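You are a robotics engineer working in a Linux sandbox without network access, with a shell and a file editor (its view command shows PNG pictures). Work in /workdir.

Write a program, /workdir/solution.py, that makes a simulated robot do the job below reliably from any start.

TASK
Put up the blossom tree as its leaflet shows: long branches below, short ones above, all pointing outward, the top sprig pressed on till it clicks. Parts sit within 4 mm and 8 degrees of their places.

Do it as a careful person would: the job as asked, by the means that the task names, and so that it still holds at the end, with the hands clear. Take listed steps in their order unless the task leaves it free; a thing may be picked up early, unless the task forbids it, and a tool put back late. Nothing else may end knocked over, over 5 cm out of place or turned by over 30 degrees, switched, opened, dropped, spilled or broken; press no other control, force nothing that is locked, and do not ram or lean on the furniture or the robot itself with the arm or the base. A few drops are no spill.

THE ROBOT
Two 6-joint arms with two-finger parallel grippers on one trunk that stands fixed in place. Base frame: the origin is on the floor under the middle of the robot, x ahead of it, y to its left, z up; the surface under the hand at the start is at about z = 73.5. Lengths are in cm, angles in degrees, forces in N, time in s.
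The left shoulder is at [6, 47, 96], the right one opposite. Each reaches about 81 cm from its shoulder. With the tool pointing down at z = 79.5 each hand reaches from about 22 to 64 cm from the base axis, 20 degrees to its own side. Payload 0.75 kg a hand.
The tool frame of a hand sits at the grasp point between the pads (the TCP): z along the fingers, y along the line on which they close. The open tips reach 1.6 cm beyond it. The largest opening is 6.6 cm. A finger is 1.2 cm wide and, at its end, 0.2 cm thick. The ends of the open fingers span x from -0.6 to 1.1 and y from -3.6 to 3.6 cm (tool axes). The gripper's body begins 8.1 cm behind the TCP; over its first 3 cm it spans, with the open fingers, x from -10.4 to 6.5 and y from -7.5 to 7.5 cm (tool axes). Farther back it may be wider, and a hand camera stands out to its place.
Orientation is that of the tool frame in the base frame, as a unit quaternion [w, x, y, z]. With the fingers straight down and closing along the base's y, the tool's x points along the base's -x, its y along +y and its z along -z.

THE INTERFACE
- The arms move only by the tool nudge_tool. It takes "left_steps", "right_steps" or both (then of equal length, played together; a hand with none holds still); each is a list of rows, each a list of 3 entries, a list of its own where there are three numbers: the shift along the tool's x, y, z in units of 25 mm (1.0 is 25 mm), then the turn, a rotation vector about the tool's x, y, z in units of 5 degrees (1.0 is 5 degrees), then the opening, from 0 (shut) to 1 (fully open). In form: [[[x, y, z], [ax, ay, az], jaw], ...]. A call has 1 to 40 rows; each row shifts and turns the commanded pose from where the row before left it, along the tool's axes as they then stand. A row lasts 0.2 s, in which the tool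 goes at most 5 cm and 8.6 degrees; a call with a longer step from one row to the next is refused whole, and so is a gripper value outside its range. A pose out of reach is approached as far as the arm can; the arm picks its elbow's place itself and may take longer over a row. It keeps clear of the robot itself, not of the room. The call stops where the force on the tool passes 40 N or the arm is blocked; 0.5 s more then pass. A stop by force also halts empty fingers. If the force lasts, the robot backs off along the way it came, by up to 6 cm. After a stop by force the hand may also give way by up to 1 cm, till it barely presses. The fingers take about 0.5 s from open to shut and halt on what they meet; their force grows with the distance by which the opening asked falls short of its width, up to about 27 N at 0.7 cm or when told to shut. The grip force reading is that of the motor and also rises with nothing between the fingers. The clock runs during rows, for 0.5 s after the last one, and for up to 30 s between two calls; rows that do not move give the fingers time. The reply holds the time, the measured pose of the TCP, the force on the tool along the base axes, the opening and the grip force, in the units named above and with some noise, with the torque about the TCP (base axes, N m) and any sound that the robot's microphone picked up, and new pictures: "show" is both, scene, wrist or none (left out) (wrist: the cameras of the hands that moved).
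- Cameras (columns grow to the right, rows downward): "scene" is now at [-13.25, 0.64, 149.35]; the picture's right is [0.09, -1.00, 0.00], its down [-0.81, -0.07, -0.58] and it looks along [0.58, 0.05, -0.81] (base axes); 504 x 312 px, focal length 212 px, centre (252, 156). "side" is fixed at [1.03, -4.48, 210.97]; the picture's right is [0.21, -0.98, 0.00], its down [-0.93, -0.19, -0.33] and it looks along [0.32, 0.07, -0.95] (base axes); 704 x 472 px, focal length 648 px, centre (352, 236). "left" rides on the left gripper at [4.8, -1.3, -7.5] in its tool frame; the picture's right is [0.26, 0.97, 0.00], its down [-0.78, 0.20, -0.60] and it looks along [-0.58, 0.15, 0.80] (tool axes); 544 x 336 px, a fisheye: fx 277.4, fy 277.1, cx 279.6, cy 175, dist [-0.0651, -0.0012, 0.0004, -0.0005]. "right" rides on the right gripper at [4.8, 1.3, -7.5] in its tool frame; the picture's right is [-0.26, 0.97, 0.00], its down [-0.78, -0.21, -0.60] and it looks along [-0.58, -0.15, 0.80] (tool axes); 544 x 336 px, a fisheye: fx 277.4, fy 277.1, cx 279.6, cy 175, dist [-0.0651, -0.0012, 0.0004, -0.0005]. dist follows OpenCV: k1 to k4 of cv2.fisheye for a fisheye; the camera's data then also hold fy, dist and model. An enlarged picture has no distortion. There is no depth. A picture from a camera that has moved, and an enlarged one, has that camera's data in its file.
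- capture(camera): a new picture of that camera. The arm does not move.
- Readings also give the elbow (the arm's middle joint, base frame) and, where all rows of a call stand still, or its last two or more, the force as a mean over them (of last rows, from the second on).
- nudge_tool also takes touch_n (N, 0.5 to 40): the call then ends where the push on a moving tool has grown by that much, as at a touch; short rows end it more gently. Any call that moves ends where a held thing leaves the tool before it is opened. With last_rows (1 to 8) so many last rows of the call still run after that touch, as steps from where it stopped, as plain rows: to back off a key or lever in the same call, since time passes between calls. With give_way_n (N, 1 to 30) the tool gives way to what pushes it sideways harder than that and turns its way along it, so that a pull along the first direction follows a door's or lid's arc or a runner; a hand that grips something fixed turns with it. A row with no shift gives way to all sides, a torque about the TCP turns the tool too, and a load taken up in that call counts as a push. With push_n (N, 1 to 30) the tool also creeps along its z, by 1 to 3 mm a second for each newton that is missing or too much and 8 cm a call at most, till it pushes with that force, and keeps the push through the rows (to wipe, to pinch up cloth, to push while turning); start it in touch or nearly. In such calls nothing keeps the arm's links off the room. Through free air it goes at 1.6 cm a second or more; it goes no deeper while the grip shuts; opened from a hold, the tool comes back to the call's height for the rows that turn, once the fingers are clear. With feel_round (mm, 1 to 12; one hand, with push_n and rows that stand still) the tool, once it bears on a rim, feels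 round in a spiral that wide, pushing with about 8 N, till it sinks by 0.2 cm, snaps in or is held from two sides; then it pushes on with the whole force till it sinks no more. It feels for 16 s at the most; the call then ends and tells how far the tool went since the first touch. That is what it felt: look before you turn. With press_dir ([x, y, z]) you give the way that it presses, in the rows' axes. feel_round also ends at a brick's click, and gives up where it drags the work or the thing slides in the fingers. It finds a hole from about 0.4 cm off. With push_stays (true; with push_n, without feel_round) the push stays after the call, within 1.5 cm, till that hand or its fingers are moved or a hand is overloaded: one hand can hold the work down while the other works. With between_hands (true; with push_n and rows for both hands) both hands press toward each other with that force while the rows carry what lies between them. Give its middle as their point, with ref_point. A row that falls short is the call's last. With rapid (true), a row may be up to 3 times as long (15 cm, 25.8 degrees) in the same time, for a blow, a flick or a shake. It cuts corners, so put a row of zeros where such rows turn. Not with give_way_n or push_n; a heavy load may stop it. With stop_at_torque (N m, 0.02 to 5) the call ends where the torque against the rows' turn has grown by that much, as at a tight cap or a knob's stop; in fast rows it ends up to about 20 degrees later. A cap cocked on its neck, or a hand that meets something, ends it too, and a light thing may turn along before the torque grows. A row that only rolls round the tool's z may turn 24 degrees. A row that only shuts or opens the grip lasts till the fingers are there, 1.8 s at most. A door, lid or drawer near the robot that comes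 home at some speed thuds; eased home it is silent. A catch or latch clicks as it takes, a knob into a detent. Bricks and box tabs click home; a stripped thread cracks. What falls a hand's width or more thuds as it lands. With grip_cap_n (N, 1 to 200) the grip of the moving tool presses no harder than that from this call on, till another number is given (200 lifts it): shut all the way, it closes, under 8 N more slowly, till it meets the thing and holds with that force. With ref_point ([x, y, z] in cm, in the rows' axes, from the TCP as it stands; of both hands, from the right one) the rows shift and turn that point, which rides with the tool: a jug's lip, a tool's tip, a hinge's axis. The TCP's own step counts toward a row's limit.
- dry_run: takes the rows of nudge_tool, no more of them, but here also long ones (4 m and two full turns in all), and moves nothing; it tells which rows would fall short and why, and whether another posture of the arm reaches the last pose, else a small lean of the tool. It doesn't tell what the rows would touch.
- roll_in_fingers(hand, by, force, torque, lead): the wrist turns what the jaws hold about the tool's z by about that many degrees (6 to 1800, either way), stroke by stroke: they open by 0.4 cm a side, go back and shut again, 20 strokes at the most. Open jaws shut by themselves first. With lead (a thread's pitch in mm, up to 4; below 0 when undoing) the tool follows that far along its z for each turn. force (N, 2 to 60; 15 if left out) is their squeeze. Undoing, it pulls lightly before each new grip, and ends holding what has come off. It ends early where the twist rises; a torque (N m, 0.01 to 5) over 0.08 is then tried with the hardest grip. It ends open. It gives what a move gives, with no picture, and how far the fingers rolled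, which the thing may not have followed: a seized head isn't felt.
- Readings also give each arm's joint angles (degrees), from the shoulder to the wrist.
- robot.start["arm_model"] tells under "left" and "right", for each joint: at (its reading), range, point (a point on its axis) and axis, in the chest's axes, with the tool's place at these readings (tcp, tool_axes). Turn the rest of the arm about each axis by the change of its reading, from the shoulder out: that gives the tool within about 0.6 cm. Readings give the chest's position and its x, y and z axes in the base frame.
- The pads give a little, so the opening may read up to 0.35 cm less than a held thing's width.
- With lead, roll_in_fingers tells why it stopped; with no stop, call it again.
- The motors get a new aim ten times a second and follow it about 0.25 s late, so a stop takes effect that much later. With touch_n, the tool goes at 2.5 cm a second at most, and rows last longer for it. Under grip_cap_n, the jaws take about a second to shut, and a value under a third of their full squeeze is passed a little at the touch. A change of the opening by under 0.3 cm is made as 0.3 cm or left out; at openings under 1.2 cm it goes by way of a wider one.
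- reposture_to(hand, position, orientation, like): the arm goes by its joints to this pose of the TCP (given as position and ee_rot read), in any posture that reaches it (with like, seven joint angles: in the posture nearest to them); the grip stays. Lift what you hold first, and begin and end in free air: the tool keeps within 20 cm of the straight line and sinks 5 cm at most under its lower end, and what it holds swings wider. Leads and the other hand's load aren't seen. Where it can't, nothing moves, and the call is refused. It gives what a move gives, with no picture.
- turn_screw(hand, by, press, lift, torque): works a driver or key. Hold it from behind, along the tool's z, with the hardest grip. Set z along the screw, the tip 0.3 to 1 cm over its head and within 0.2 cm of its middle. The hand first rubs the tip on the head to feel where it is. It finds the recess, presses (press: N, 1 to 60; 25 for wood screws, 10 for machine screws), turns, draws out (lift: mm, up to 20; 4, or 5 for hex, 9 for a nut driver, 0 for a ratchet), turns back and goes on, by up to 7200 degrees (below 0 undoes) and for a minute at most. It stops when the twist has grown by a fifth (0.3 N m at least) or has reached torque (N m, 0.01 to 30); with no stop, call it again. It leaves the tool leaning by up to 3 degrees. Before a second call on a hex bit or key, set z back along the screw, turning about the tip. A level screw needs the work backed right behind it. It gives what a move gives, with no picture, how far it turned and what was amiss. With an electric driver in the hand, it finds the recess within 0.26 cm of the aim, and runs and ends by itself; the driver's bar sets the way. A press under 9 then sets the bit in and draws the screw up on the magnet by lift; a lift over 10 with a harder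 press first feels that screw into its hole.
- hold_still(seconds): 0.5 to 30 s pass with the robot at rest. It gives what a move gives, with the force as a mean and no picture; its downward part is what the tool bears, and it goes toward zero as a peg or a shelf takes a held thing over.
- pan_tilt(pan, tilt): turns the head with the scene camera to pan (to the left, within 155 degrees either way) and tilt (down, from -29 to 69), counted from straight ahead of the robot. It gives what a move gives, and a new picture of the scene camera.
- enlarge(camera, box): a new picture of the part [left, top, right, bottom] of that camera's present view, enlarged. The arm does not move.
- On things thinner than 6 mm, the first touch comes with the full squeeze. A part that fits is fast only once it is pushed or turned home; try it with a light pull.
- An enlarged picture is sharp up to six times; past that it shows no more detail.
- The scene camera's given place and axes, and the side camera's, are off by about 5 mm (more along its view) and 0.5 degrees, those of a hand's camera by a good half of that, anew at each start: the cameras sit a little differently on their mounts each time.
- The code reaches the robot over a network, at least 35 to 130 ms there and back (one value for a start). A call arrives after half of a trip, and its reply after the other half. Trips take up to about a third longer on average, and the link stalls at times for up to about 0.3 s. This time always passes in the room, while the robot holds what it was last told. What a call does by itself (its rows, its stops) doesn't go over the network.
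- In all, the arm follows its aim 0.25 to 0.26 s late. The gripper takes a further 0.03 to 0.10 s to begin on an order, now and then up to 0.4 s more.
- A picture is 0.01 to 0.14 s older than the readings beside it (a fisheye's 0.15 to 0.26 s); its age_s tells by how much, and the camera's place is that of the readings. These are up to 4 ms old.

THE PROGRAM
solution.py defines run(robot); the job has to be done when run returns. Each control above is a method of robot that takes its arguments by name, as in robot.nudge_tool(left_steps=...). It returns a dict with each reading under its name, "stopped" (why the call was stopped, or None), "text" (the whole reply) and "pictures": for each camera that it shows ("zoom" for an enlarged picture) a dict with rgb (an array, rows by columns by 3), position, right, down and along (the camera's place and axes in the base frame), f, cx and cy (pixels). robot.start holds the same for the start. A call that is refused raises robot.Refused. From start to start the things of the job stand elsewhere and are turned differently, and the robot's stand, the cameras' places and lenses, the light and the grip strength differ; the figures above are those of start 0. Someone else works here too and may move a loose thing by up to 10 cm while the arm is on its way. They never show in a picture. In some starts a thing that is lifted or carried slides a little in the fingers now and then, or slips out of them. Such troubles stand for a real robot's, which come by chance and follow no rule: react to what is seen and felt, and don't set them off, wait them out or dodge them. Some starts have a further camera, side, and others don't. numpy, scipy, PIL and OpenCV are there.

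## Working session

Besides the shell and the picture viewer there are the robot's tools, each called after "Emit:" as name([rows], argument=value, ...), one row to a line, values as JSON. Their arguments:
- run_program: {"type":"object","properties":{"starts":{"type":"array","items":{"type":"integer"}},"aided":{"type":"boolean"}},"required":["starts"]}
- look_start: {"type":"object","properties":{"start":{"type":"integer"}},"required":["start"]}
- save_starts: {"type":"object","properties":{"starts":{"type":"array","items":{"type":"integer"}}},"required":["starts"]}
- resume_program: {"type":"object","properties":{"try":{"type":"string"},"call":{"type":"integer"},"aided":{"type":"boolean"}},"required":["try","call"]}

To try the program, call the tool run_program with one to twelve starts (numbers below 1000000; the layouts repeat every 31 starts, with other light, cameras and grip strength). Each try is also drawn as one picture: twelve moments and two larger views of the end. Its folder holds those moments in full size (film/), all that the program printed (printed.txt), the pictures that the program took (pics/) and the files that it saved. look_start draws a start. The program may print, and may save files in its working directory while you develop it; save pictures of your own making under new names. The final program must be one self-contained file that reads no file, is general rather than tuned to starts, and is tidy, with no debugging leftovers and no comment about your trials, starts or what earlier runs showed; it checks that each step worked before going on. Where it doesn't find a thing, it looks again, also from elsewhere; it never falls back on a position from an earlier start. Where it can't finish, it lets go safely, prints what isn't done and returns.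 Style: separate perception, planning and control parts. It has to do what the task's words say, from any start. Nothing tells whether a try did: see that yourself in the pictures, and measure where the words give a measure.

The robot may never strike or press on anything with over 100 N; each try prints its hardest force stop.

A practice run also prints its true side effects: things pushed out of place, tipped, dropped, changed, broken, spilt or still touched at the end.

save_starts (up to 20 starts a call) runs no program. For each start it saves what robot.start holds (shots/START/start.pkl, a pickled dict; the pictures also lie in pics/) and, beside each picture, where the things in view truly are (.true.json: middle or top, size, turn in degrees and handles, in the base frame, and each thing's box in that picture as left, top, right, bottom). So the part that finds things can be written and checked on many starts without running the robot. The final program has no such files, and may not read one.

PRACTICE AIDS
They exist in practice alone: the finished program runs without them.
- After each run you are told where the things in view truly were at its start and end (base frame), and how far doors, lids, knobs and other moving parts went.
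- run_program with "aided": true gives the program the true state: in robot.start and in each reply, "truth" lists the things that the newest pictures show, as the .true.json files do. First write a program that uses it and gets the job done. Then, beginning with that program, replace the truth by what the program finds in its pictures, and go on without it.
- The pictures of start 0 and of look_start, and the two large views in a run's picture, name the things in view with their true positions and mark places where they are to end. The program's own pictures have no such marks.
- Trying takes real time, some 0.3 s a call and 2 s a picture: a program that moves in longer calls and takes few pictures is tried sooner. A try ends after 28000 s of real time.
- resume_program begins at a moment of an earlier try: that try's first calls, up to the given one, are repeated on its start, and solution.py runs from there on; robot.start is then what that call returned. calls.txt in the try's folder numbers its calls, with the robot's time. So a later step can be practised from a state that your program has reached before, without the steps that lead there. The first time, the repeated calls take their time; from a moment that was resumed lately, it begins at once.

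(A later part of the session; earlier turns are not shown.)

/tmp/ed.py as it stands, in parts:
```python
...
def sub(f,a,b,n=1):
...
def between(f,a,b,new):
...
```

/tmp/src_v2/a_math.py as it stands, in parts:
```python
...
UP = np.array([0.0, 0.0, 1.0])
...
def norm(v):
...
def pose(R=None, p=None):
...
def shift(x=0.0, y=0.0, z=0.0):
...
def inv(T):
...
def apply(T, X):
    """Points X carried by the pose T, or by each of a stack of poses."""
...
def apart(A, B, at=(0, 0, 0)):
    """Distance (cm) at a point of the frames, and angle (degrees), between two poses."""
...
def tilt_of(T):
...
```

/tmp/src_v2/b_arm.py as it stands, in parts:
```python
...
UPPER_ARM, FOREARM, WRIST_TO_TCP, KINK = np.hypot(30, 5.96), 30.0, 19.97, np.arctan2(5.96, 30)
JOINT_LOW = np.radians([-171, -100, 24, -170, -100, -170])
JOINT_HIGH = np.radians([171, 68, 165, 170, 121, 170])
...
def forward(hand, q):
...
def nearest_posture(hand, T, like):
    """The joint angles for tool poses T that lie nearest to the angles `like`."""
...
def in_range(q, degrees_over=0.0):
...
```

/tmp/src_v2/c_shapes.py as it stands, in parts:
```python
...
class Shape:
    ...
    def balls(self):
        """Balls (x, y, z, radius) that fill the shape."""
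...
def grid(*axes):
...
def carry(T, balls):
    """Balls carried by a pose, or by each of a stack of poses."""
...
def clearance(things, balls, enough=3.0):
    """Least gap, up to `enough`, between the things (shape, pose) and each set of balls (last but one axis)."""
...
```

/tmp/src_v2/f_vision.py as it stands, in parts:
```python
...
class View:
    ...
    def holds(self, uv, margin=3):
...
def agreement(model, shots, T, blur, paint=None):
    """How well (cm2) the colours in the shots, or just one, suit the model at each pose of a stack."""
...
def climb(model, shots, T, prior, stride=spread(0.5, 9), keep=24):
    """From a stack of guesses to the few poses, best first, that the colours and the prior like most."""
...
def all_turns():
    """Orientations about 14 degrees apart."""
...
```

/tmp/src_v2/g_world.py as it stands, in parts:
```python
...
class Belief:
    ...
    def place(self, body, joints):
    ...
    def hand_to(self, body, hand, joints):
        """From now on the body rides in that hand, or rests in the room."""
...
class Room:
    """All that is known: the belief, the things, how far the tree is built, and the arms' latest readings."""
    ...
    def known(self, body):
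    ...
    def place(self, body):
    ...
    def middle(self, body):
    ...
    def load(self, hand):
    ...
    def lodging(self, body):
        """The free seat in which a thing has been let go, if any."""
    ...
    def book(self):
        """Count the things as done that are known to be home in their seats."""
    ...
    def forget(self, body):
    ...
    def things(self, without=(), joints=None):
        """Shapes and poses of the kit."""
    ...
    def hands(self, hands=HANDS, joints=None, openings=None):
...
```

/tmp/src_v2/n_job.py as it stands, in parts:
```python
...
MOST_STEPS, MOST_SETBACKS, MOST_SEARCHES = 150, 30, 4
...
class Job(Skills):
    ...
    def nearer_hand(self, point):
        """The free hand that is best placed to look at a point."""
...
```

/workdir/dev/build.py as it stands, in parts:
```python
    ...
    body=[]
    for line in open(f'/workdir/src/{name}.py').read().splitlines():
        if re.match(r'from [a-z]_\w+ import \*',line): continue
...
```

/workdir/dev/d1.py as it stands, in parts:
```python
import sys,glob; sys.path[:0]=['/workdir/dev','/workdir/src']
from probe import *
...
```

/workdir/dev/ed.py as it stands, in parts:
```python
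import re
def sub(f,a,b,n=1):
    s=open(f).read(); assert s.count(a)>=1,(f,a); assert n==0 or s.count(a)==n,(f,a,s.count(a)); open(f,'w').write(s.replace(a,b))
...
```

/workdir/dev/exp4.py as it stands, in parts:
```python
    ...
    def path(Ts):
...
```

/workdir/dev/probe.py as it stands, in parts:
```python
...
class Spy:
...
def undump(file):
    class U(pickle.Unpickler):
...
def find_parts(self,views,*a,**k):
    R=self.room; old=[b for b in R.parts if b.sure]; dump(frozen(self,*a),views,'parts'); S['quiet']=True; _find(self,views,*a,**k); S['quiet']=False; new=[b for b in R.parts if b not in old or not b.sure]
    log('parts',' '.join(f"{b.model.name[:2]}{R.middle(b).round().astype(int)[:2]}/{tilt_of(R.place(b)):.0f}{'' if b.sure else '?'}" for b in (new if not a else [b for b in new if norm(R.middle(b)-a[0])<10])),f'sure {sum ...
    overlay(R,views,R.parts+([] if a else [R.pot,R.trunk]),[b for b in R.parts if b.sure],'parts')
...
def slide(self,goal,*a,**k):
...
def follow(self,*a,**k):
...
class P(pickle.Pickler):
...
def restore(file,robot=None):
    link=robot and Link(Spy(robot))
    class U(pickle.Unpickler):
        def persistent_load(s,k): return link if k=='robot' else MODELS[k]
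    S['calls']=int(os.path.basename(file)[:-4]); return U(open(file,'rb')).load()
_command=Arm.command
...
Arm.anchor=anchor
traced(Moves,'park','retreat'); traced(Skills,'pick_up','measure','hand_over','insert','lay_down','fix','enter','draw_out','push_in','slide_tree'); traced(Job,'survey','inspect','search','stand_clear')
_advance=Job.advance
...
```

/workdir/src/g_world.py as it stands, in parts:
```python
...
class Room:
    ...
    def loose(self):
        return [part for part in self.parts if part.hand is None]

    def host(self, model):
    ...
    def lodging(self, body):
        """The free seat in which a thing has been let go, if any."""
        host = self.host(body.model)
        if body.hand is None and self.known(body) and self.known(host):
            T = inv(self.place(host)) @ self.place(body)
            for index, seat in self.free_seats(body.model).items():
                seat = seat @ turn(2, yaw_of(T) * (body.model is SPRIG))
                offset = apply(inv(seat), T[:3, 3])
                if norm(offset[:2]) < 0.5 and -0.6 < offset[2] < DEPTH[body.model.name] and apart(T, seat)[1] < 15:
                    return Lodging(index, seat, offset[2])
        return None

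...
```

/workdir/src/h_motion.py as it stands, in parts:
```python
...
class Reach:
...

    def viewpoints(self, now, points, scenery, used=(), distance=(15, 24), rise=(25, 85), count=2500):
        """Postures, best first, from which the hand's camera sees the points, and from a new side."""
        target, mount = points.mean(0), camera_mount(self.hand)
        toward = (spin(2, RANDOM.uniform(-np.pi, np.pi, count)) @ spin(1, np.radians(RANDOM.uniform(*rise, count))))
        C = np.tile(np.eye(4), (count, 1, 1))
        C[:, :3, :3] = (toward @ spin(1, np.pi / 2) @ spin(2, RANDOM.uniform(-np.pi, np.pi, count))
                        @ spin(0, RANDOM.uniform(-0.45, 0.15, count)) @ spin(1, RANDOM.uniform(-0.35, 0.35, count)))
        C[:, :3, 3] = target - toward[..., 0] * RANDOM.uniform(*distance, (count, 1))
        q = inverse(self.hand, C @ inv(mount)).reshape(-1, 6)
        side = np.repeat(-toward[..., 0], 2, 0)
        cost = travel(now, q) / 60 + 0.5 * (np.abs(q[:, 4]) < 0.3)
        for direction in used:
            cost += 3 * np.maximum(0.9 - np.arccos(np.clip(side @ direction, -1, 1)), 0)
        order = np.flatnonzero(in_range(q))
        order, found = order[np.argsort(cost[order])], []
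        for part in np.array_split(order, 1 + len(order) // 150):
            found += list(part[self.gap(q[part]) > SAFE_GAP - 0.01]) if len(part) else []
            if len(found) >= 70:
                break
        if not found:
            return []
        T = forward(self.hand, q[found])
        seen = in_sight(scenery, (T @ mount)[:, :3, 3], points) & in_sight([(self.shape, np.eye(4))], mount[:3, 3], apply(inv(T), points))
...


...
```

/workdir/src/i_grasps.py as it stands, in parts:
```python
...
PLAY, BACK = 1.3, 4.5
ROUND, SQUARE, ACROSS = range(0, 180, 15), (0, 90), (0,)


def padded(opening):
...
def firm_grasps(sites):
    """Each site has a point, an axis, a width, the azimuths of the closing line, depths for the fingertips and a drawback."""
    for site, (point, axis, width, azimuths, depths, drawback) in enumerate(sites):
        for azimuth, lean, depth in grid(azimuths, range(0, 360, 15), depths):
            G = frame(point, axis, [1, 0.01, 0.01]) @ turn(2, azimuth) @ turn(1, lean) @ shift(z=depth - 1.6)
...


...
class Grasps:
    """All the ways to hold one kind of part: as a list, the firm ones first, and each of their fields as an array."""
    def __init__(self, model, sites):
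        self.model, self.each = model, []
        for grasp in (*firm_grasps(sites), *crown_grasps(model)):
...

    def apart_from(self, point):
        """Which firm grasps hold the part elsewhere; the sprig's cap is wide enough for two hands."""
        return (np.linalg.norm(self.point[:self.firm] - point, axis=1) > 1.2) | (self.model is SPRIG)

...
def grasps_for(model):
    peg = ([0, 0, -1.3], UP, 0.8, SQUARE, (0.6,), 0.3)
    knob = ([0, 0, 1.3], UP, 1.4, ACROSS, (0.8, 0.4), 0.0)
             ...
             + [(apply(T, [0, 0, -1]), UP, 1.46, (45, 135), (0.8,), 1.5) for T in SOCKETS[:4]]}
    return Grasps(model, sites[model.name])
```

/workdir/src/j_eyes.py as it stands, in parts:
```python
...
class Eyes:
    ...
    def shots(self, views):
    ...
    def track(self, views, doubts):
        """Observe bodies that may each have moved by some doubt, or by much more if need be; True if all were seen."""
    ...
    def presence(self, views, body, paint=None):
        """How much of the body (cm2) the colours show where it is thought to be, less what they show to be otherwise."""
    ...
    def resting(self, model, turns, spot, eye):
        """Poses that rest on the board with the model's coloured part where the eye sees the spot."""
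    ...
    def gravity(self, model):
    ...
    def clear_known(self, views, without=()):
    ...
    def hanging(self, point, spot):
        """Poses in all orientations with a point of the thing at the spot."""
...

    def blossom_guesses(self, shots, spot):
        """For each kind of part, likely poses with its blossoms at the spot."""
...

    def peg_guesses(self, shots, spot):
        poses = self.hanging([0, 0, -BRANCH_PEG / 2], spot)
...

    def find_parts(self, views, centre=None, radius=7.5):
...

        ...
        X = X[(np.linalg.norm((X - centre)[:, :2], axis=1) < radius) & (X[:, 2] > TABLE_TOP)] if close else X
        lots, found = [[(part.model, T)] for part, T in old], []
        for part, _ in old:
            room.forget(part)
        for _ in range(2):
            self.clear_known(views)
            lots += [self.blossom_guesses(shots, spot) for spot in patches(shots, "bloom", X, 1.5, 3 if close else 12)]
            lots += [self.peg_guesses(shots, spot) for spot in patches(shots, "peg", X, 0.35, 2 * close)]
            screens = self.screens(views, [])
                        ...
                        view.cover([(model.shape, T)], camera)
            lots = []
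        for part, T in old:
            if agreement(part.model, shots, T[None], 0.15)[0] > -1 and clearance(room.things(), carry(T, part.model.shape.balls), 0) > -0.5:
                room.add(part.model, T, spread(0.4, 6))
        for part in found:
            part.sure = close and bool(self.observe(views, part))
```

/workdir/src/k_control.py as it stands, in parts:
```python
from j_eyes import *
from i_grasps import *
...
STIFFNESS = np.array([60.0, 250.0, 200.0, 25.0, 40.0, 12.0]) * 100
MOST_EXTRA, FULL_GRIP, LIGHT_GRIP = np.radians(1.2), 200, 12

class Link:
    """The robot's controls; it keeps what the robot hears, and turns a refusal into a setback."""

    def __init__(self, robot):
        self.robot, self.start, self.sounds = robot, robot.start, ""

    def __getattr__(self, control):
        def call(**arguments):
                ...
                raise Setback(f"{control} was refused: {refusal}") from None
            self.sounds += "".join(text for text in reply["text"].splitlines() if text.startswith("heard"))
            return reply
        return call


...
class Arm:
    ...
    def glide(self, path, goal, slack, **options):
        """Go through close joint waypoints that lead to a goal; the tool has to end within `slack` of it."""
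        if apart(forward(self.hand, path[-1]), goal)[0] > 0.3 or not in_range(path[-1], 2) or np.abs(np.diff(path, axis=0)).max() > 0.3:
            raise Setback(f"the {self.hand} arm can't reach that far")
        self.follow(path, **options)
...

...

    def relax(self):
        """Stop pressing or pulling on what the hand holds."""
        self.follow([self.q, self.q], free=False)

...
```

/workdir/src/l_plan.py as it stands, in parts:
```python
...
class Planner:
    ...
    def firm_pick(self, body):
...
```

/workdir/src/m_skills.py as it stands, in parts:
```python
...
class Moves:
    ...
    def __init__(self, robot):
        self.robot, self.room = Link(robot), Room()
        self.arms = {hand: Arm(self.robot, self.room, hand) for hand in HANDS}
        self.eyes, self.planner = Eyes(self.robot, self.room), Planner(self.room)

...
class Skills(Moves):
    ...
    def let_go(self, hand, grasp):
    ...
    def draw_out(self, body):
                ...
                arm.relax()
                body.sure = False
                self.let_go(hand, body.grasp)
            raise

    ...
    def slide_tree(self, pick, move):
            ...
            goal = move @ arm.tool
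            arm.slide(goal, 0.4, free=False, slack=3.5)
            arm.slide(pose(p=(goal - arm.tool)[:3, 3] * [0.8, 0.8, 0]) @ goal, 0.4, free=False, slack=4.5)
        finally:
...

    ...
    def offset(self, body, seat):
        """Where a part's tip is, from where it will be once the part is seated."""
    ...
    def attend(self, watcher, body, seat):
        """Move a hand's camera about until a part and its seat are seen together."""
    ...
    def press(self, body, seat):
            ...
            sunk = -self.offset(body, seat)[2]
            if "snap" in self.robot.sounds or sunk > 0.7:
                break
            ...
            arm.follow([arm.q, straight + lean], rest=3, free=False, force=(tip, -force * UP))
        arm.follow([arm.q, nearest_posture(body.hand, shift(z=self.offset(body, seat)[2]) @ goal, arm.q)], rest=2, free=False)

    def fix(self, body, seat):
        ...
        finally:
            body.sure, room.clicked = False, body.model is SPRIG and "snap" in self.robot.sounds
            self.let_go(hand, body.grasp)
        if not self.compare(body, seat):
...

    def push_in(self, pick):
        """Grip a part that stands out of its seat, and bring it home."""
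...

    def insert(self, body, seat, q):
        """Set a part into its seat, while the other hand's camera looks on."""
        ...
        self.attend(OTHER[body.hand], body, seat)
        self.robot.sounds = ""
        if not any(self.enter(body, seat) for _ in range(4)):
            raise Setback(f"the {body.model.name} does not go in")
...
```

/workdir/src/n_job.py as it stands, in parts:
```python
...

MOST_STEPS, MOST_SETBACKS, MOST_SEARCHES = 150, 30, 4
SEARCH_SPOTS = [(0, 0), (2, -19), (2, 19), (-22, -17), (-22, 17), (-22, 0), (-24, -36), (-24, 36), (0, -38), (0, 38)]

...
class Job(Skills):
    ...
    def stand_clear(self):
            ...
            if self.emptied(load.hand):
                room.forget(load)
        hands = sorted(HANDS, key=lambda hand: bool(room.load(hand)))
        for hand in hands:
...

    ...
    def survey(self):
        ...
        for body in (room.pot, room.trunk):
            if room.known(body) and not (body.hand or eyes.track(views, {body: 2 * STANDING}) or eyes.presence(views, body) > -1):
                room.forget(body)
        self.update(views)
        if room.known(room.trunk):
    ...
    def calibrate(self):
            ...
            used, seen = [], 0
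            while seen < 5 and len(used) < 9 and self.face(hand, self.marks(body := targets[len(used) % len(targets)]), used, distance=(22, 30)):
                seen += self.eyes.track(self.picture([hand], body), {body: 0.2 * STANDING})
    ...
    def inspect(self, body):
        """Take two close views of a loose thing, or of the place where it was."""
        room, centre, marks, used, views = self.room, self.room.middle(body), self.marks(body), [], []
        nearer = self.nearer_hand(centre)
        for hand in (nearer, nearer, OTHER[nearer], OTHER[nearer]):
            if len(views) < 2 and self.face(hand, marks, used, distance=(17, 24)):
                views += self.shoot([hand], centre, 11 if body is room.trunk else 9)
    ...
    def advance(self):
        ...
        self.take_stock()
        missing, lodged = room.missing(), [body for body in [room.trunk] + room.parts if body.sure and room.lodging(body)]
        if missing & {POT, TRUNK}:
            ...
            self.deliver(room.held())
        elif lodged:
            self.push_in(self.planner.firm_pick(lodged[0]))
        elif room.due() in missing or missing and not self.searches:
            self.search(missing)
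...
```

View /tmp/m1.jpg

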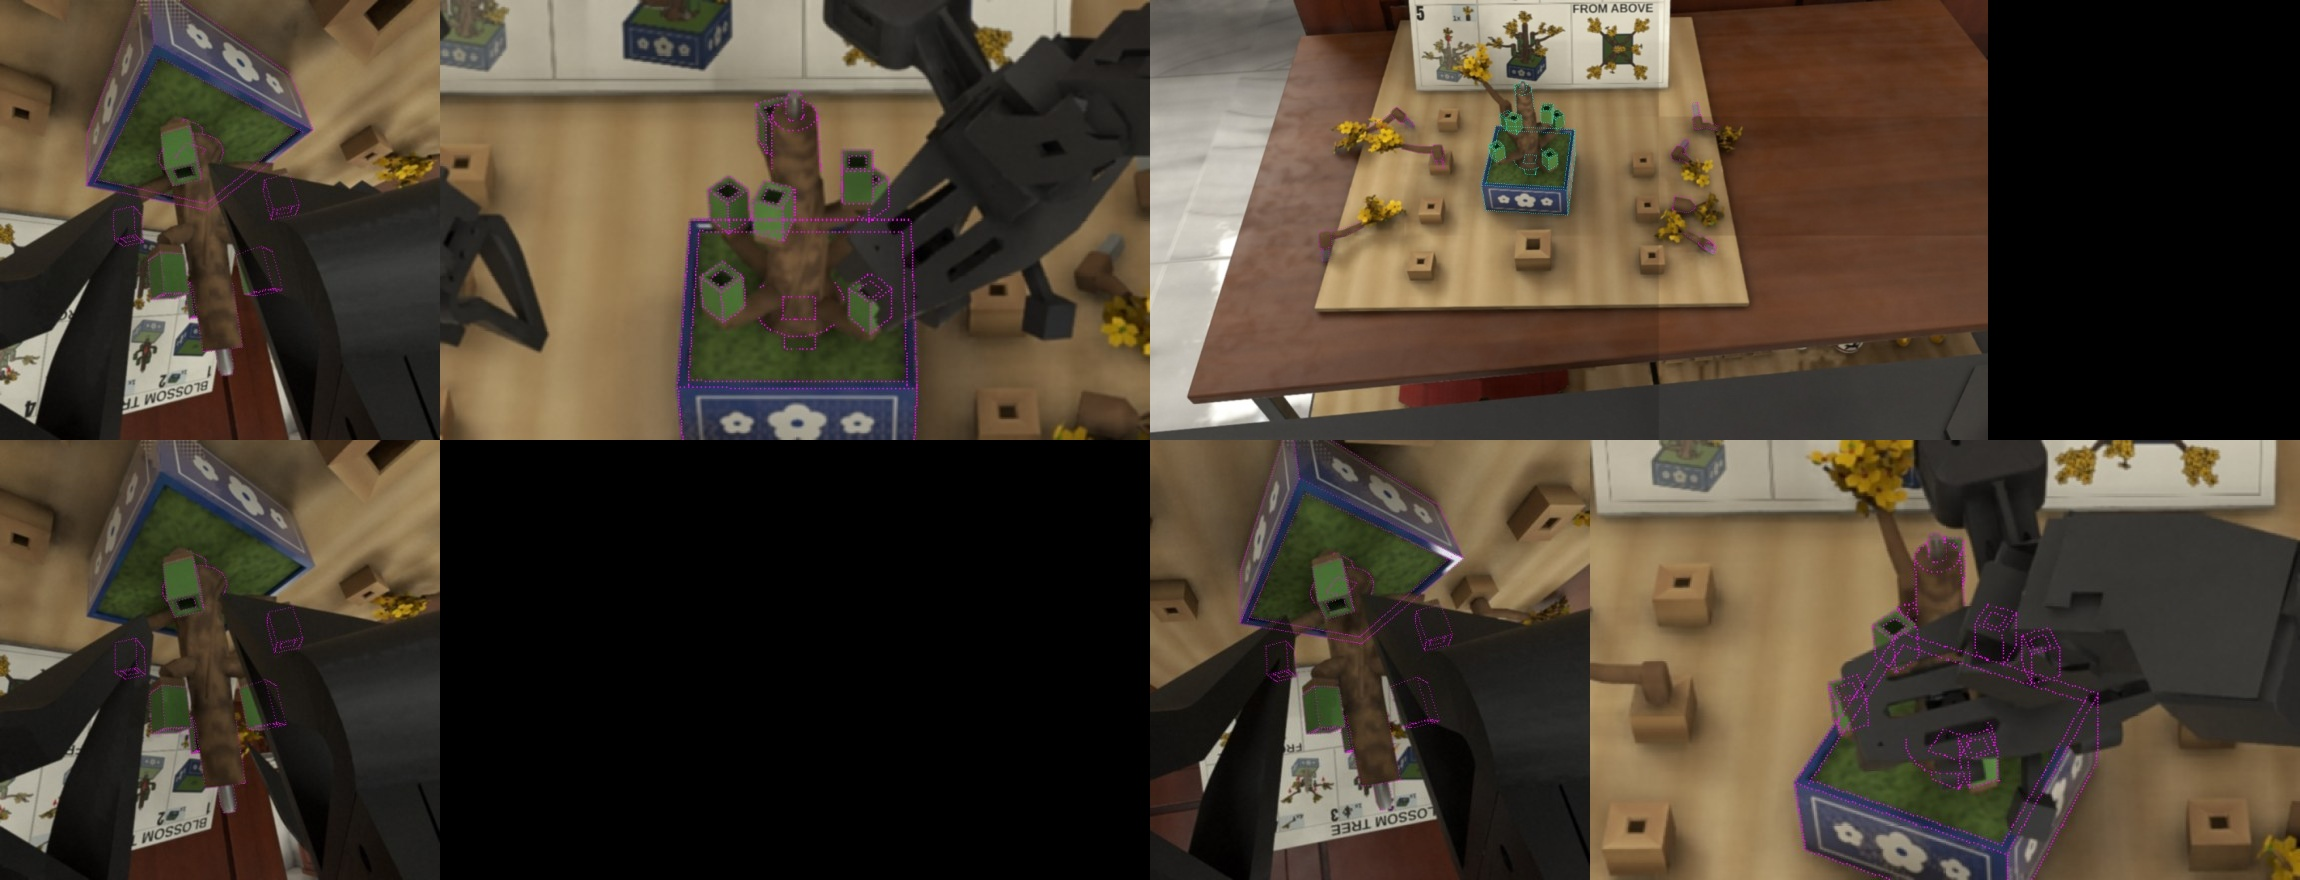

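```bash
cd /workdir && rm -rf /tmp/src_v3 && cp -r src /tmp/src_v3 && cat > /tmp/e.py <<'E'
import sys; sys.path.insert(0,'/workdir/dev')
from ed import *
G,K,W,J,M,N,H,L=['/workdir/src/'+n+'.py' for n in 'i_grasps k_control g_world j_eyes m_skills n_job h_motion l_plan'.split()]
# sprig grasps: higher on the cap, never along the axis, no hand-overs
sub(G,'''    """Each site has a point, an axis, a width, the azimuths of the closing line, depths for the fingertips and a drawback."""
    for site, (point, axis, width, azimuths, depths, drawback) in enumerate(sites):
        for azimuth, lean, depth in grid(azimuths, range(0, 360, 15), depths):''','''    """Each site has a point, an axis, a width, the closing line's azimuths, the hand's leans, the fingertips' depths and a drawback."""
    for site, (point, axis, width, azimuths, leans, depths, drawback) in enumerate(sites):
        for azimuth, lean, depth in grid(azimuths, leans, depths):''')
sub(G,'''ROUND, SQUARE, ACROSS = range(0, 180, 15), (0, 90), (0,)
''','''ROUND, SQUARE, ACROSS = range(0, 180, 15), (0, 90), (0,)
ANY_LEAN, SIDEWAYS = range(0, 360, 15), [*range(45, 136, 15), *range(225, 316, 15)]
''')
between(G,'    peg = ([0, 0, -1.3]','    return Grasps(model','''    peg = ([0, 0, -1.3], UP, 0.8, SQUARE, ANY_LEAN, (0.6,), 0.3)
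    knob = ([0, 0, 1.3], UP, 1.4, ACROSS, ANY_LEAN, (0.8, 0.4), 0.0)
    sites = {"long": [knob, peg, ([1.7, 0, 1.73], [1, 0, 0.09], 1.04, ROUND, ANY_LEAN, (0.6,), 0.7),
                      ([3.0, 0, 1.94], [1, 0, 0.33], 0.97, ROUND, ANY_LEAN, (0.55,), 1.2)],
             "short": [knob, peg, ([1.65, 0, 1.9], [1, 0, 0.45], 1.0, ROUND, ANY_LEAN, (0.6, 0.35), 0.9)],
             "sprig": [([0, 0, 1.45], UP, CAP_WIDTH, ROUND, SIDEWAYS, (0.85, 0.55), 0.0)],
             "trunk": [([0, 0, 14.6], UP, 2.15, ROUND, ANY_LEAN, (0.9,), 0.0), ([0, 0, 1.3], UP, 1.6, SQUARE, ANY_LEAN, (0.9,), 1.0)]
             + [(apply(T, [0, 0, -1]), UP, 1.46, (45, 135), ANY_LEAN, (0.8,), 1.5) for T in SOCKETS[:4]]}
''')
sub(G,'''        """Which firm grasps hold the part elsewhere; the sprig's cap is wide enough for two hands."""
        return (np.linalg.norm(self.point[:self.firm] - point, axis=1) > 1.2) | (self.model is SPRIG)''','''        """Which firm grasps hold the part elsewhere."""
        return np.linalg.norm(self.point[:self.firm] - point, axis=1) > 1.2''')
sub(G,'self.model, self.each = model, []','self.each = []')
# sounds
sub(K,'''    """The robot's controls; it keeps what the robot hears, and turns a refusal into a setback."""

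    def __init__(self, robot):
        self.robot, self.start, self.sounds = robot, robot.start, ""
''','''    """The robot's controls; it listens for the sprig's catch, and turns a refusal into a setback."""

    def __init__(self, robot, room):
        self.robot, self.room, self.start = robot, room, robot.start
''')
sub(K,'''            self.sounds += "".join(text for text in reply["text"].splitlines() if text.startswith("heard"))
''','''            for sound in re.findall(r"snap|pop", " ".join(re.findall(r"^heard.*", reply["text"], re.MULTILINE))):
                self.room.clicked = sound == "snap"
''')
sub(K,'from j_eyes import *','import re\nfrom j_eyes import *')
sub(K,'''        if apart(forward(self.hand, path[-1]), goal)[0] > 0.3 or not in_range(path[-1], 2) or np.abs(np.diff(path, axis=0)).max() > 0.3:
''','''        path = np.clip(path, np.minimum(JOINT_LOW - OVERTRAVEL, self.q), np.maximum(JOINT_HIGH + OVERTRAVEL, self.q))
        if apart(forward(self.hand, path[-1]), goal)[0] > 0.3 * slack or np.abs(np.diff(path, axis=0)).max() > 0.3:
''')
sub(K,'MOST_EXTRA, FULL_GRIP, LIGHT_GRIP = np.radians(1.2), 200, 12','MOST_EXTRA, OVERTRAVEL = np.radians(1.2), np.radians([2, 2, 5, 2, 2, 2])\nFULL_GRIP, LIGHT_GRIP = 200, 12')
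sub('/workdir/src/b_arm.py','[-171, -100, 24, -170','[-171, -100, 27, -170')
sub(K,'''    def relax(self):
        """Stop pressing or pulling on what the hand holds."""
        self.follow([self.q, self.q], free=False)''','''    def relax(self, force=None):
        """Stop pressing or pulling on what the hand holds, but for this force."""
        self.follow([self.q, self.q], rest=2, free=False, force=force)''')
# world
sub(W,'''        return [part for part in self.parts if part.hand is None]
''','''        return [part for part in self.parts if part.hand is None and not self.lodging(part)]
''')
sub(W,'''        """The free seat in which a thing has been let go, if any."""''','''        """The free seat in or just over which a thing has been let go, if any."""''')
sub(W,'norm(offset[:2]) < 0.5 and -0.6 < offset[2] < DEPTH[body.model.name] and','norm(offset[:2]) < 0.7 and -1 < offset[2] < DEPTH[body.model.name] + 2 and')
# eyes
between(J,'    def blossom_guesses','    def peg_guesses','''    def holder_guesses(self, shots, model, spot):
        """The likeliest pose of a branch in a holder with its blossoms near the spot, if the colours allow one."""
        stands = self.room.place(self.room.board) @ STANDS
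        score = agreement(model, shots, stands, 0.4) - 99 * (np.linalg.norm(apply(stands, [model.heart])[:, 0] - spot, axis=1) > 8)
        return [(model, stands[score.argmax()])] if model is not SPRIG and score.max() > 0 else []

    def nearby_guesses(self, shots, model, T):
        """Likely poses of a part that was thought to lie so."""
        poses = [T, *climb(model, shots, T[None], self.gravity(model), keep=6)[0][:2]]
        return [(model, guess) for guess in poses] + self.holder_guesses(shots, model, apply(T, model.heart))

    def blossom_guesses(self, shots, spot):
        """For each kind of part, likely poses with its blossoms at the spot."""
        guesses = []
        for model in (LONG, SHORT, SPRIG):
            poses = self.hanging(model.heart, spot) if len(shots) > 1 else self.resting(model, all_turns(), spot, shots[0][1][:3, 3])
            guesses += [(model, T) for T in climb(model, shots, poses, self.gravity(model))[0][:3]] + self.holder_guesses(shots, model, spot)
        return guesses

''')
sub(J,'''        lots, found = [[(part.model, T)] for part, T in old], []
        for part, _ in old:
            room.forget(part)
        for _ in range(2):
            self.clear_known(views)
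''','''        for part, _ in old:
            room.forget(part)
        self.clear_known(views)
        lots, found = [self.nearby_guesses(shots, part.model, T) for part, T in old], []
        for _ in range(2):
''')
sub(J,'''            lots = []
        for part, T in old:
            if agreement(part.model, shots, T[None], 0.15)[0] > -1 and clearance(room.things(), carry(T, part.model.shape.balls), 0) > -0.5:
''','''            lots = []
            self.clear_known(views)
        for part, T in old:
            likely = max(agreement(part.model, shots, T[None], 0.15, paint)[0] for paint in (None, "bloom")[:1 + close]) > -1
            if likely and clearance(room.things(), carry(T, part.model.shape.balls), 0) > -0.5:
''')
# viewpoints stay high while the stock is being taken
sub(H,'''rise=(25, 85), count=2500):
        """Postures, best first, from which the hand's camera sees the points, and from a new side."""''','''rise=(25, 85), above=0.0, count=2500):
        """Postures, best first, from which the hand's camera sees the points from a new side, with the hand above a height."""''')
sub(H,'''        order = np.flatnonzero(in_range(q))
''','''        heights = (C @ inv(mount))[:, 2] @ np.c_[self.balls[:, :3], np.ones(len(self.balls))].T - self.balls[:, 3]
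        order = np.flatnonzero(in_range(q) & np.repeat(heights.min(1) > above, 2))
''')
# skills
sub(M,'''        self.robot, self.room = Link(robot), Room()
''','''        self.room = Room()
        self.robot = Link(robot, self.room)
''')
sub(M,'''            if "snap" in self.robot.sounds or sunk > 0.7:''','''            if self.room.clicked or sunk > 0.7:''')
sub(M,'''        arm.follow([arm.q, nearest_posture(body.hand, shift(z=self.offset(body, seat)[2]) @ goal, arm.q)], rest=2, free=False)
''','''        arm.relax((tip, -2 * UP))
''')
sub(M,'''            body.sure, room.clicked = False, body.model is SPRIG and "snap" in self.robot.sounds
''','''            body.sure = False
''')
sub(M,'''        self.robot.sounds = ""
''','''        self.room.clicked = False
''')
sub(M,'''            arm.slide(goal, 0.4, free=False, slack=3.5)
            arm.slide(pose(p=(goal - arm.tool)[:3, 3] * [0.8, 0.8, 0]) @ goal, 0.4, free=False, slack=4.5)''','''            arm.slide(goal, 0.4, free=False, slack=4.0)
            arm.slide(pose(p=(goal - arm.tool)[:3, 3] * [0.8, 0.8, 0]) @ goal, 0.4, free=False, slack=6.0)''')
sub(M,'''    def push_in(self, pick):''','''    def revisit(self, body, watcher):
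        """See whether, and how deep, a part sits in the seat where it was last."""
        try:
            self.attend(watcher, body, self.room.lodging(body).seat)
        except Setback:
            body.failures += 1
            if body.failures > 2:
                self.room.forget(body)
            raise
        body.sure = True
        self.room.book()

    def push_in(self, pick):''')
sub(M,'''            body.sure = False
            self.let_go(hand, body.grasp)
        if not self.compare''','''            body.sure, body.failures = False, 0
            self.let_go(hand, body.grasp)
        if not self.compare''')
# job
sub(N,'''                room.forget(load)
''','''                room.belief.hand_to(load, None, room.joints)
                if load is room.trunk or not room.lodging(load):
                    room.forget(load)
''')
sub(N,'distance=(22, 30)):','distance=(22, 30), above=TALLEST):')
sub(N,'''        room, centre, marks, used, views = self.room, self.room.middle(body), self.marks(body), [], []
        nearer = self.nearer_hand(centre)
''','''        room, centre, used, views = self.room, self.room.middle(body), [], []
        nearer, marks = self.nearer_hand(centre), np.r_[self.marks(body), apply(room.place(body), [body.model.heart] * 2) + 3 * UP]
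''')
sub(N,'distance=(17, 24)):','distance=(19, 28), above=TALLEST):')
sub(N,'MOST_STEPS, MOST_SETBACKS, MOST_SEARCHES = 150, 30, 4','MOST_STEPS, MOST_SETBACKS, MOST_SEARCHES = 150, 30, 4\nTALLEST = BOARD_TOP + 9.5')
sub(N,'''[body for body in [room.trunk] + room.parts if body.sure and room.lodging(body)]''','''next((body for body in [room.trunk] + room.parts if room.lodging(body)), None)''')
sub(N,'''        elif lodged:
            self.push_in(self.planner.firm_pick(lodged[0]))
''','''        elif lodged and lodged.sure:
            self.push_in(self.planner.firm_pick(lodged))
        elif lodged:
            self.revisit(lodged, self.nearer_hand(room.middle(lodged)))
''')
sub(N,'''            if room.known(body) and not (body.hand or eyes.track(views, {body: 2 * STANDING}) or eyes.presence(views, body) > -1):
                room.forget(body)
''','''            if room.known(body) and not body.hand:
                before = room.place(body)
                if eyes.track(views, {body: 2 * STANDING}) or eyes.presence(views, body) > -1:
                    body.sure = body.sure and apart(before, room.place(body))[0] < 0.7
                else:
                    room.forget(body)
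''')
P='/workdir/dev/probe.py'
sub(P,'''    link=robot and Link(Spy(robot))
''','''    link=robot and Link(Spy(robot),None)
''')
sub(P,'''; return U(open(file,'rb')).load()''','''; J=U(open(file,'rb')).load()
    if link: link.room=J.room
    return J''')
sub(P,"'push_in','slide_tree')","'push_in','slide_tree','revisit')")
E
dev/py /tmp/e.py; cat dev/d1.py; ls runs/025_start2/dump | head -20; grep -n "in_range(" src/*.py | cut -c1-170
```

```text
import sys,glob; sys.path[:0]=['/workdir/dev','/workdir/src']
from probe import *
import probe; probe.log=lambda *a:0
for f in sys.argv[1:]:
    E,views,bodies=undump(f); b=bodies[0]; R=E.room
    p=E.presence(views,b); sh=E.shots(views)
    print(f[-28:],b.model.name,'presence %.1f'%p,{k:round(agreement(b.model,sh,R.place(b)[None],.15,k)[0],1) for k in ('bloom','bark','peg')},'cov',[round(v.covered.mean(),2) for v in views],'scale',[round(v.scale) for v in views])
    v=views[0]; im=v.smooth[:,:,::-1].astype(np.uint8).copy()
    cov=cv2.resize(v.covered.astype(np.uint8),im.shape[1::-1]); im[cov>0]=im[cov>0]//2+[100,0,0]
    for x in carry(inv(sh[0][1])@R.place(b),b.model.shape.balls): cv2.circle(im,tuple(v.pixel(x[:3]).astype(int).tolist()),int(x[3]*v.f/max(x[2],1)),(255,0,255),1)
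    cv2.imwrite('/tmp/d1_%d.png'%sys.argv.index(f),im)
0011_parts.pkl
0019_lost.pkl
0039_parts.pkl
0043_parts.pkl
0047_parts.pkl
0055_parts.pkl
0059_parts.pkl
0075_parts.pkl
0079_parts.pkl
0083_parts.pkl
0087_parts.pkl
0091_parts.pkl
0095_parts.pkl
0099_parts.pkl
0103_parts.pkl
0117_parts.pkl
0125_parts.pkl
0129_parts.pkl
0133_parts.pkl
0137_parts.pkl
src/b_arm.py:61:def in_range(q, degrees_over=0.0):
src/h_motion.py:68:                target = tried[(self.gap(tried, 4.0) - 9 * ~in_range(tried)).argmax()]
src/h_motion.py:69:            if not in_range(target) or self.gap(target) < min(SAFE_GAP - 0.01, floors[side] + 5 * widening):
src/h_motion.py:96:        order = np.flatnonzero(in_range(q) & np.repeat(heights.min(1) > above, 2))
src/m_skills.py:91:            gains = [reach.gap(path[1:]).mean() - 9 * (not in_range(path[-1], 2)) for path in paths] + np.eye(3)[0 if load else 2] * 0.3
```

```bash
cd /workdir && cat > dev/d6.py <<'E'
# replay find_parts dumps
import sys,glob; sys.path[:0]=['/workdir/dev',sys.argv[1]]
from probe import *
import probe; probe.log=lambda *a:0; probe.overlay=lambda *a:0
for f in sys.argv[2:]:
    E,views,a=undump(f); R=E.room; t=time.process_time(); old=[b for b in R.parts if b.sure]; n=len(R.parts)
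    E.find_parts(views,*a); new=[b for b in R.parts if b not in old and (not a or norm(R.middle(b)-a[0])<10)]
    print(f[5:].replace('/dump/',' ')[:-10],'close' if a else 'far',n,'->',len(R.parts),' '.join(f"{b.model.name[:2]}{R.middle(b).round().astype(int)[:2]}/{tilt_of(R.place(b)):.0f}{'' if b.sure else '?'}" for b in new),f'{time.process_time()-t:.0f}s',flush=True)
E
F="$(ls runs/025_start2/dump/0{011,039,043,047,055,059,075,087,091,095,099,103,117,125,129}_parts.pkl) $(ls runs/025_start[58]/dump/00[0-8]*_parts.pkl)"
(dev/py dev/d6.py /workdir/src $F > /tmp/new.txt 2>&1 &) ; dev/py dev/d6.py /tmp/src_v3 $F > /tmp/old.txt 2>&1; sleep 25; paste -d'\n' /tmp/old.txt /tmp/new.txt | cut -c1-200
```

```text
025_start2 0011 far 0 -> 8 lo[42 25]/28? lo[32 26]/48? sh[ 39 -18]/126? lo[54 21]/3? lo[63 26]/34? sh[ 61 -27]/118? sp[ 43 -21]/72? sp[ 47 -11]/93? 5s
025_start2 0011 far 0 -> 8 lo[42 25]/28? lo[32 26]/48? sh[ 39 -18]/126? lo[54 21]/3? lo[63 26]/34? sh[ 61 -27]/118? sp[ 43 -21]/72? sp[ 47 -11]/93? 5s
025_start2 0039 close 8 -> 8 sh[ 61 -27]/134 3s
025_start2 0039 close 8 -> 8 sh[ 61 -27]/134 3s
025_start2 0043 close 8 -> 8 sp[ 44 -22]/92 sh[ 39 -19]/127 4s
025_start2 0043 close 8 -> 8 sp[ 44 -22]/92 sh[ 39 -19]/127 5s
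025_start2 0047 close 8 -> 8 sh[ 49 -11]/127 4s
025_start2 0047 close 8 -> 8 sh[ 49 -11]/127 4s
025_start2 0055 close 8 -> 7  5s
025_start2 0055 close 8 -> 8 lo[54 21]/2 5s
025_start2 0059 close 7 -> 7 lo[33 27]/48? lo[43 22]/148? 3s
025_start2 0059 close 7 -> 7 lo[33 27]/48? lo[42 23]/91? 3s
025_start2 0075 far 7 -> 7 lo[36 27]/59? lo[48 24]/31? lo[60 19]/12? sh[ 61 -28]/133? sh[ 41 -19]/134? sp[ 45 -22]/69? sh[67 29]/72? 5s
025_start2 0075 far 7 -> 8 lo[37 27]/58? lo[48 24]/29? lo[59 19]/12? sh[ 61 -28]/119? sh[ 41 -19]/127? sh[ 52 -12]/133? sp[ 45 -22]/68? sp[66 27]/52? 5s
025_start2 0087 close 8 -> 8 sh[ 53 -13]/127 4s
025_start2 0087 close 8 -> 8 sh[ 53 -13]/127 4s
025_start2 0091 close 8 -> 8 lo[61 19]/2 2s
025_start2 0091 close 8 -> 8 lo[60 19]/2 2s
025_start2 0095 close 8 -> 8 lo[49 24]/28 4s
025_start2 0095 close 8 -> 8 lo[49 24]/28 4s
025_start2 0099 close 8 -> 8 lo[38 27]/58 4s
025_start2 0099 close 8 -> 8 lo[38 27]/58 4s
025_start2 0103 close 8 -> 8 lo[68 25]/33 3s
025_start2 0103 close 8 -> 8 lo[68 25]/33 3s
025_start2 0117 far 8 -> 8 lo[37 27]/59? lo[60 20]/3? sp[67 27]/60? 4s
025_start2 0117 far 8 -> 8 lo[37 27]/57? lo[60 19]/10? lo[66 25]/41? 4s
025_start2 0125 close 8 -> 8 sp[64 25]/45? lo[60 19]/2 4s
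025_start2 0125 close 8 -> 8 sp[64 25]/45? lo[60 19]/2 4s
025_start2 0129 close 8 -> 8 lo[68 25]/33 3s
025_start2 0129 close 8 -> 8 lo[68 25]/33 3s
025_start5 0011 far 0 -> 8 lo[44  8]/55? lo[54 16]/27? sh[ 42 -28]/90? lo[62 10]/3? sh[ 61 -31]/127? sh[ 40 -40]/129? lo[36 10]/19? sp[ 45 -12]/81? 4s
025_start5 0011 far 0 -> 8 lo[44  8]/55? lo[54 16]/27? sh[ 42 -28]/90? lo[62 10]/3? sh[ 61 -31]/127? lo[35 10]/10? sh[ 40 -39]/118? sp[ 45 -12]/84? 4s
025_start5 0037 close 8 -> 8 sh[ 41 -39]/133 2s
025_start5 0037 close 8 -> 8 sh[ 41 -39]/133 2s
025_start5 0041 close 8 -> 7  5s
025_start5 0041 close 8 -> 8 sh[ 61 -31]/127? 5s
025_start5 0045 close 7 -> 7 sh[ 43 -28]/90 3s
025_start5 0045 close 7 -> 7 sh[ 43 -27]/90 4s
025_start5 0053 close 7 -> 7 sp[ 46 -12]/92 2s
025_start5 0053 close 7 -> 7 sp[ 46 -12]/93 2s
025_start5 0057 close 7 -> 7 lo[45  8]/55 3s
025_start5 0057 close 7 -> 7 lo[45  8]/55 3s
025_start5 0061 close 7 -> 7 lo[35 11]/1 3s
025_start5 0061 close 7 -> 7 lo[35 11]/1 4s
025_start5 0066 close 7 -> 7 lo[62 11]/2 3s
025_start5 0066 close 7 -> 7 lo[62 11]/2 3s
025_start5 0070 close 7 -> 7 lo[54 17]/29 3s
025_start5 0070 close 7 -> 7 lo[54 17]/29 3s
025_start5 0072 far 7 -> 8 sh[ 65 -31]/112? 1s
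025_start5 0072 far 7 -> 8 lo[ 65 -32]/105? 1s
025_start5 0076 close 8 -> 8 sh[ 62 -30]/127 3s
025_start5 0076 close 8 -> 8 sh[ 62 -30]/127 3s
025_start8 0014 far 0 -> 7 sh[ 36 -19]/126? lo[32 21]/4? sh[ 46 -15]/107? lo[41 21]/4? lo[51 21]/14? sp[ 59 -19]/91? sh[ 35 -25]/38? 5s
025_start8 0014 far 0 -> 7 sh[ 35 -19]/127? lo[32 21]/2? sh[ 47 -15]/107? lo[42 21]/15? sp[ 59 -19]/91? lo[50 21]/4? sh[ 35 -25]/38? 5s
025_start8 0040 close 7 -> 7 sh[ 34 -24]/37 sh[ 36 -19]/126? 5s
025_start8 0040 close 7 -> 7 sh[ 34 -24]/37 sh[ 36 -19]/126? 5s
025_start8 0044 close 7 -> 7 sh[ 35 -19]/127 3s
025_start8 0044 close 7 -> 7 sh[ 35 -19]/127 4s
025_start8 0048 close 7 -> 7 sp[ 59 -18]/92 2s
025_start8 0048 close 7 -> 7 sp[ 59 -18]/92 2s
025_start8 0052 close 7 -> 7 sh[ 46 -14]/106 3s
025_start8 0052 close 7 -> 7 sh[ 46 -14]/106 3s
025_start8 0060 close 7 -> 7 lo[41 21]/4? lo[31 21]/2 3s
025_start8 0060 close 7 -> 7 lo[41 21]/4? lo[31 21]/2 4s
025_start8 0064 close 7 -> 7 lo[50 21]/4? lo[40 21]/2 4s
025_start8 0064 close 7 -> 7 lo[50 21]/4? lo[40 21]/2 4s
025_start8 0068 close 7 -> 7 lo[49 22]/2 4s
025_start8 0068 close 7 -> 7 lo[49 22]/2 4s
025_start8 0070 far 7 -> 8 lo[66  8]/71? 1s
025_start8 0070 far 7 -> 8 lo[66  8]/75? 1s
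025_start8 0074 close 8 -> 8 sp[68  5]/112? 5s
025_start8 0074 close 8 -> 8 lo[64  8]/53 3s
025_start8 0078 close 8 -> 8 lo[64  8]/51 2s
025_start8 0078 close 8 -> 8 sp[67  5]/86? 3s
025_start8 0084 close 8 -> 8 sp[64  5]/81? 4s
025_start8 0084 close 8 -> 8 lo[64  8]/133? 4s
025_start8 0088 close 8 -> 8 lo[64  8]/54 3s
025_start8 0088 close 8 -> 8 lo[64  8]/54 3s
```

```bash
cd /workdir && o=runs/025_start8/ov; dev/py dev/mont.py /tmp/m1.jpg 2 400 $o/0014_parts.jpg $o/0074_parts.jpg $o/0078_parts.jpg $o/0084_parts.jpg $o/0088_parts.jpg runs/025_start5/ov/0041_parts.jpg
```

```text
(no output)
```

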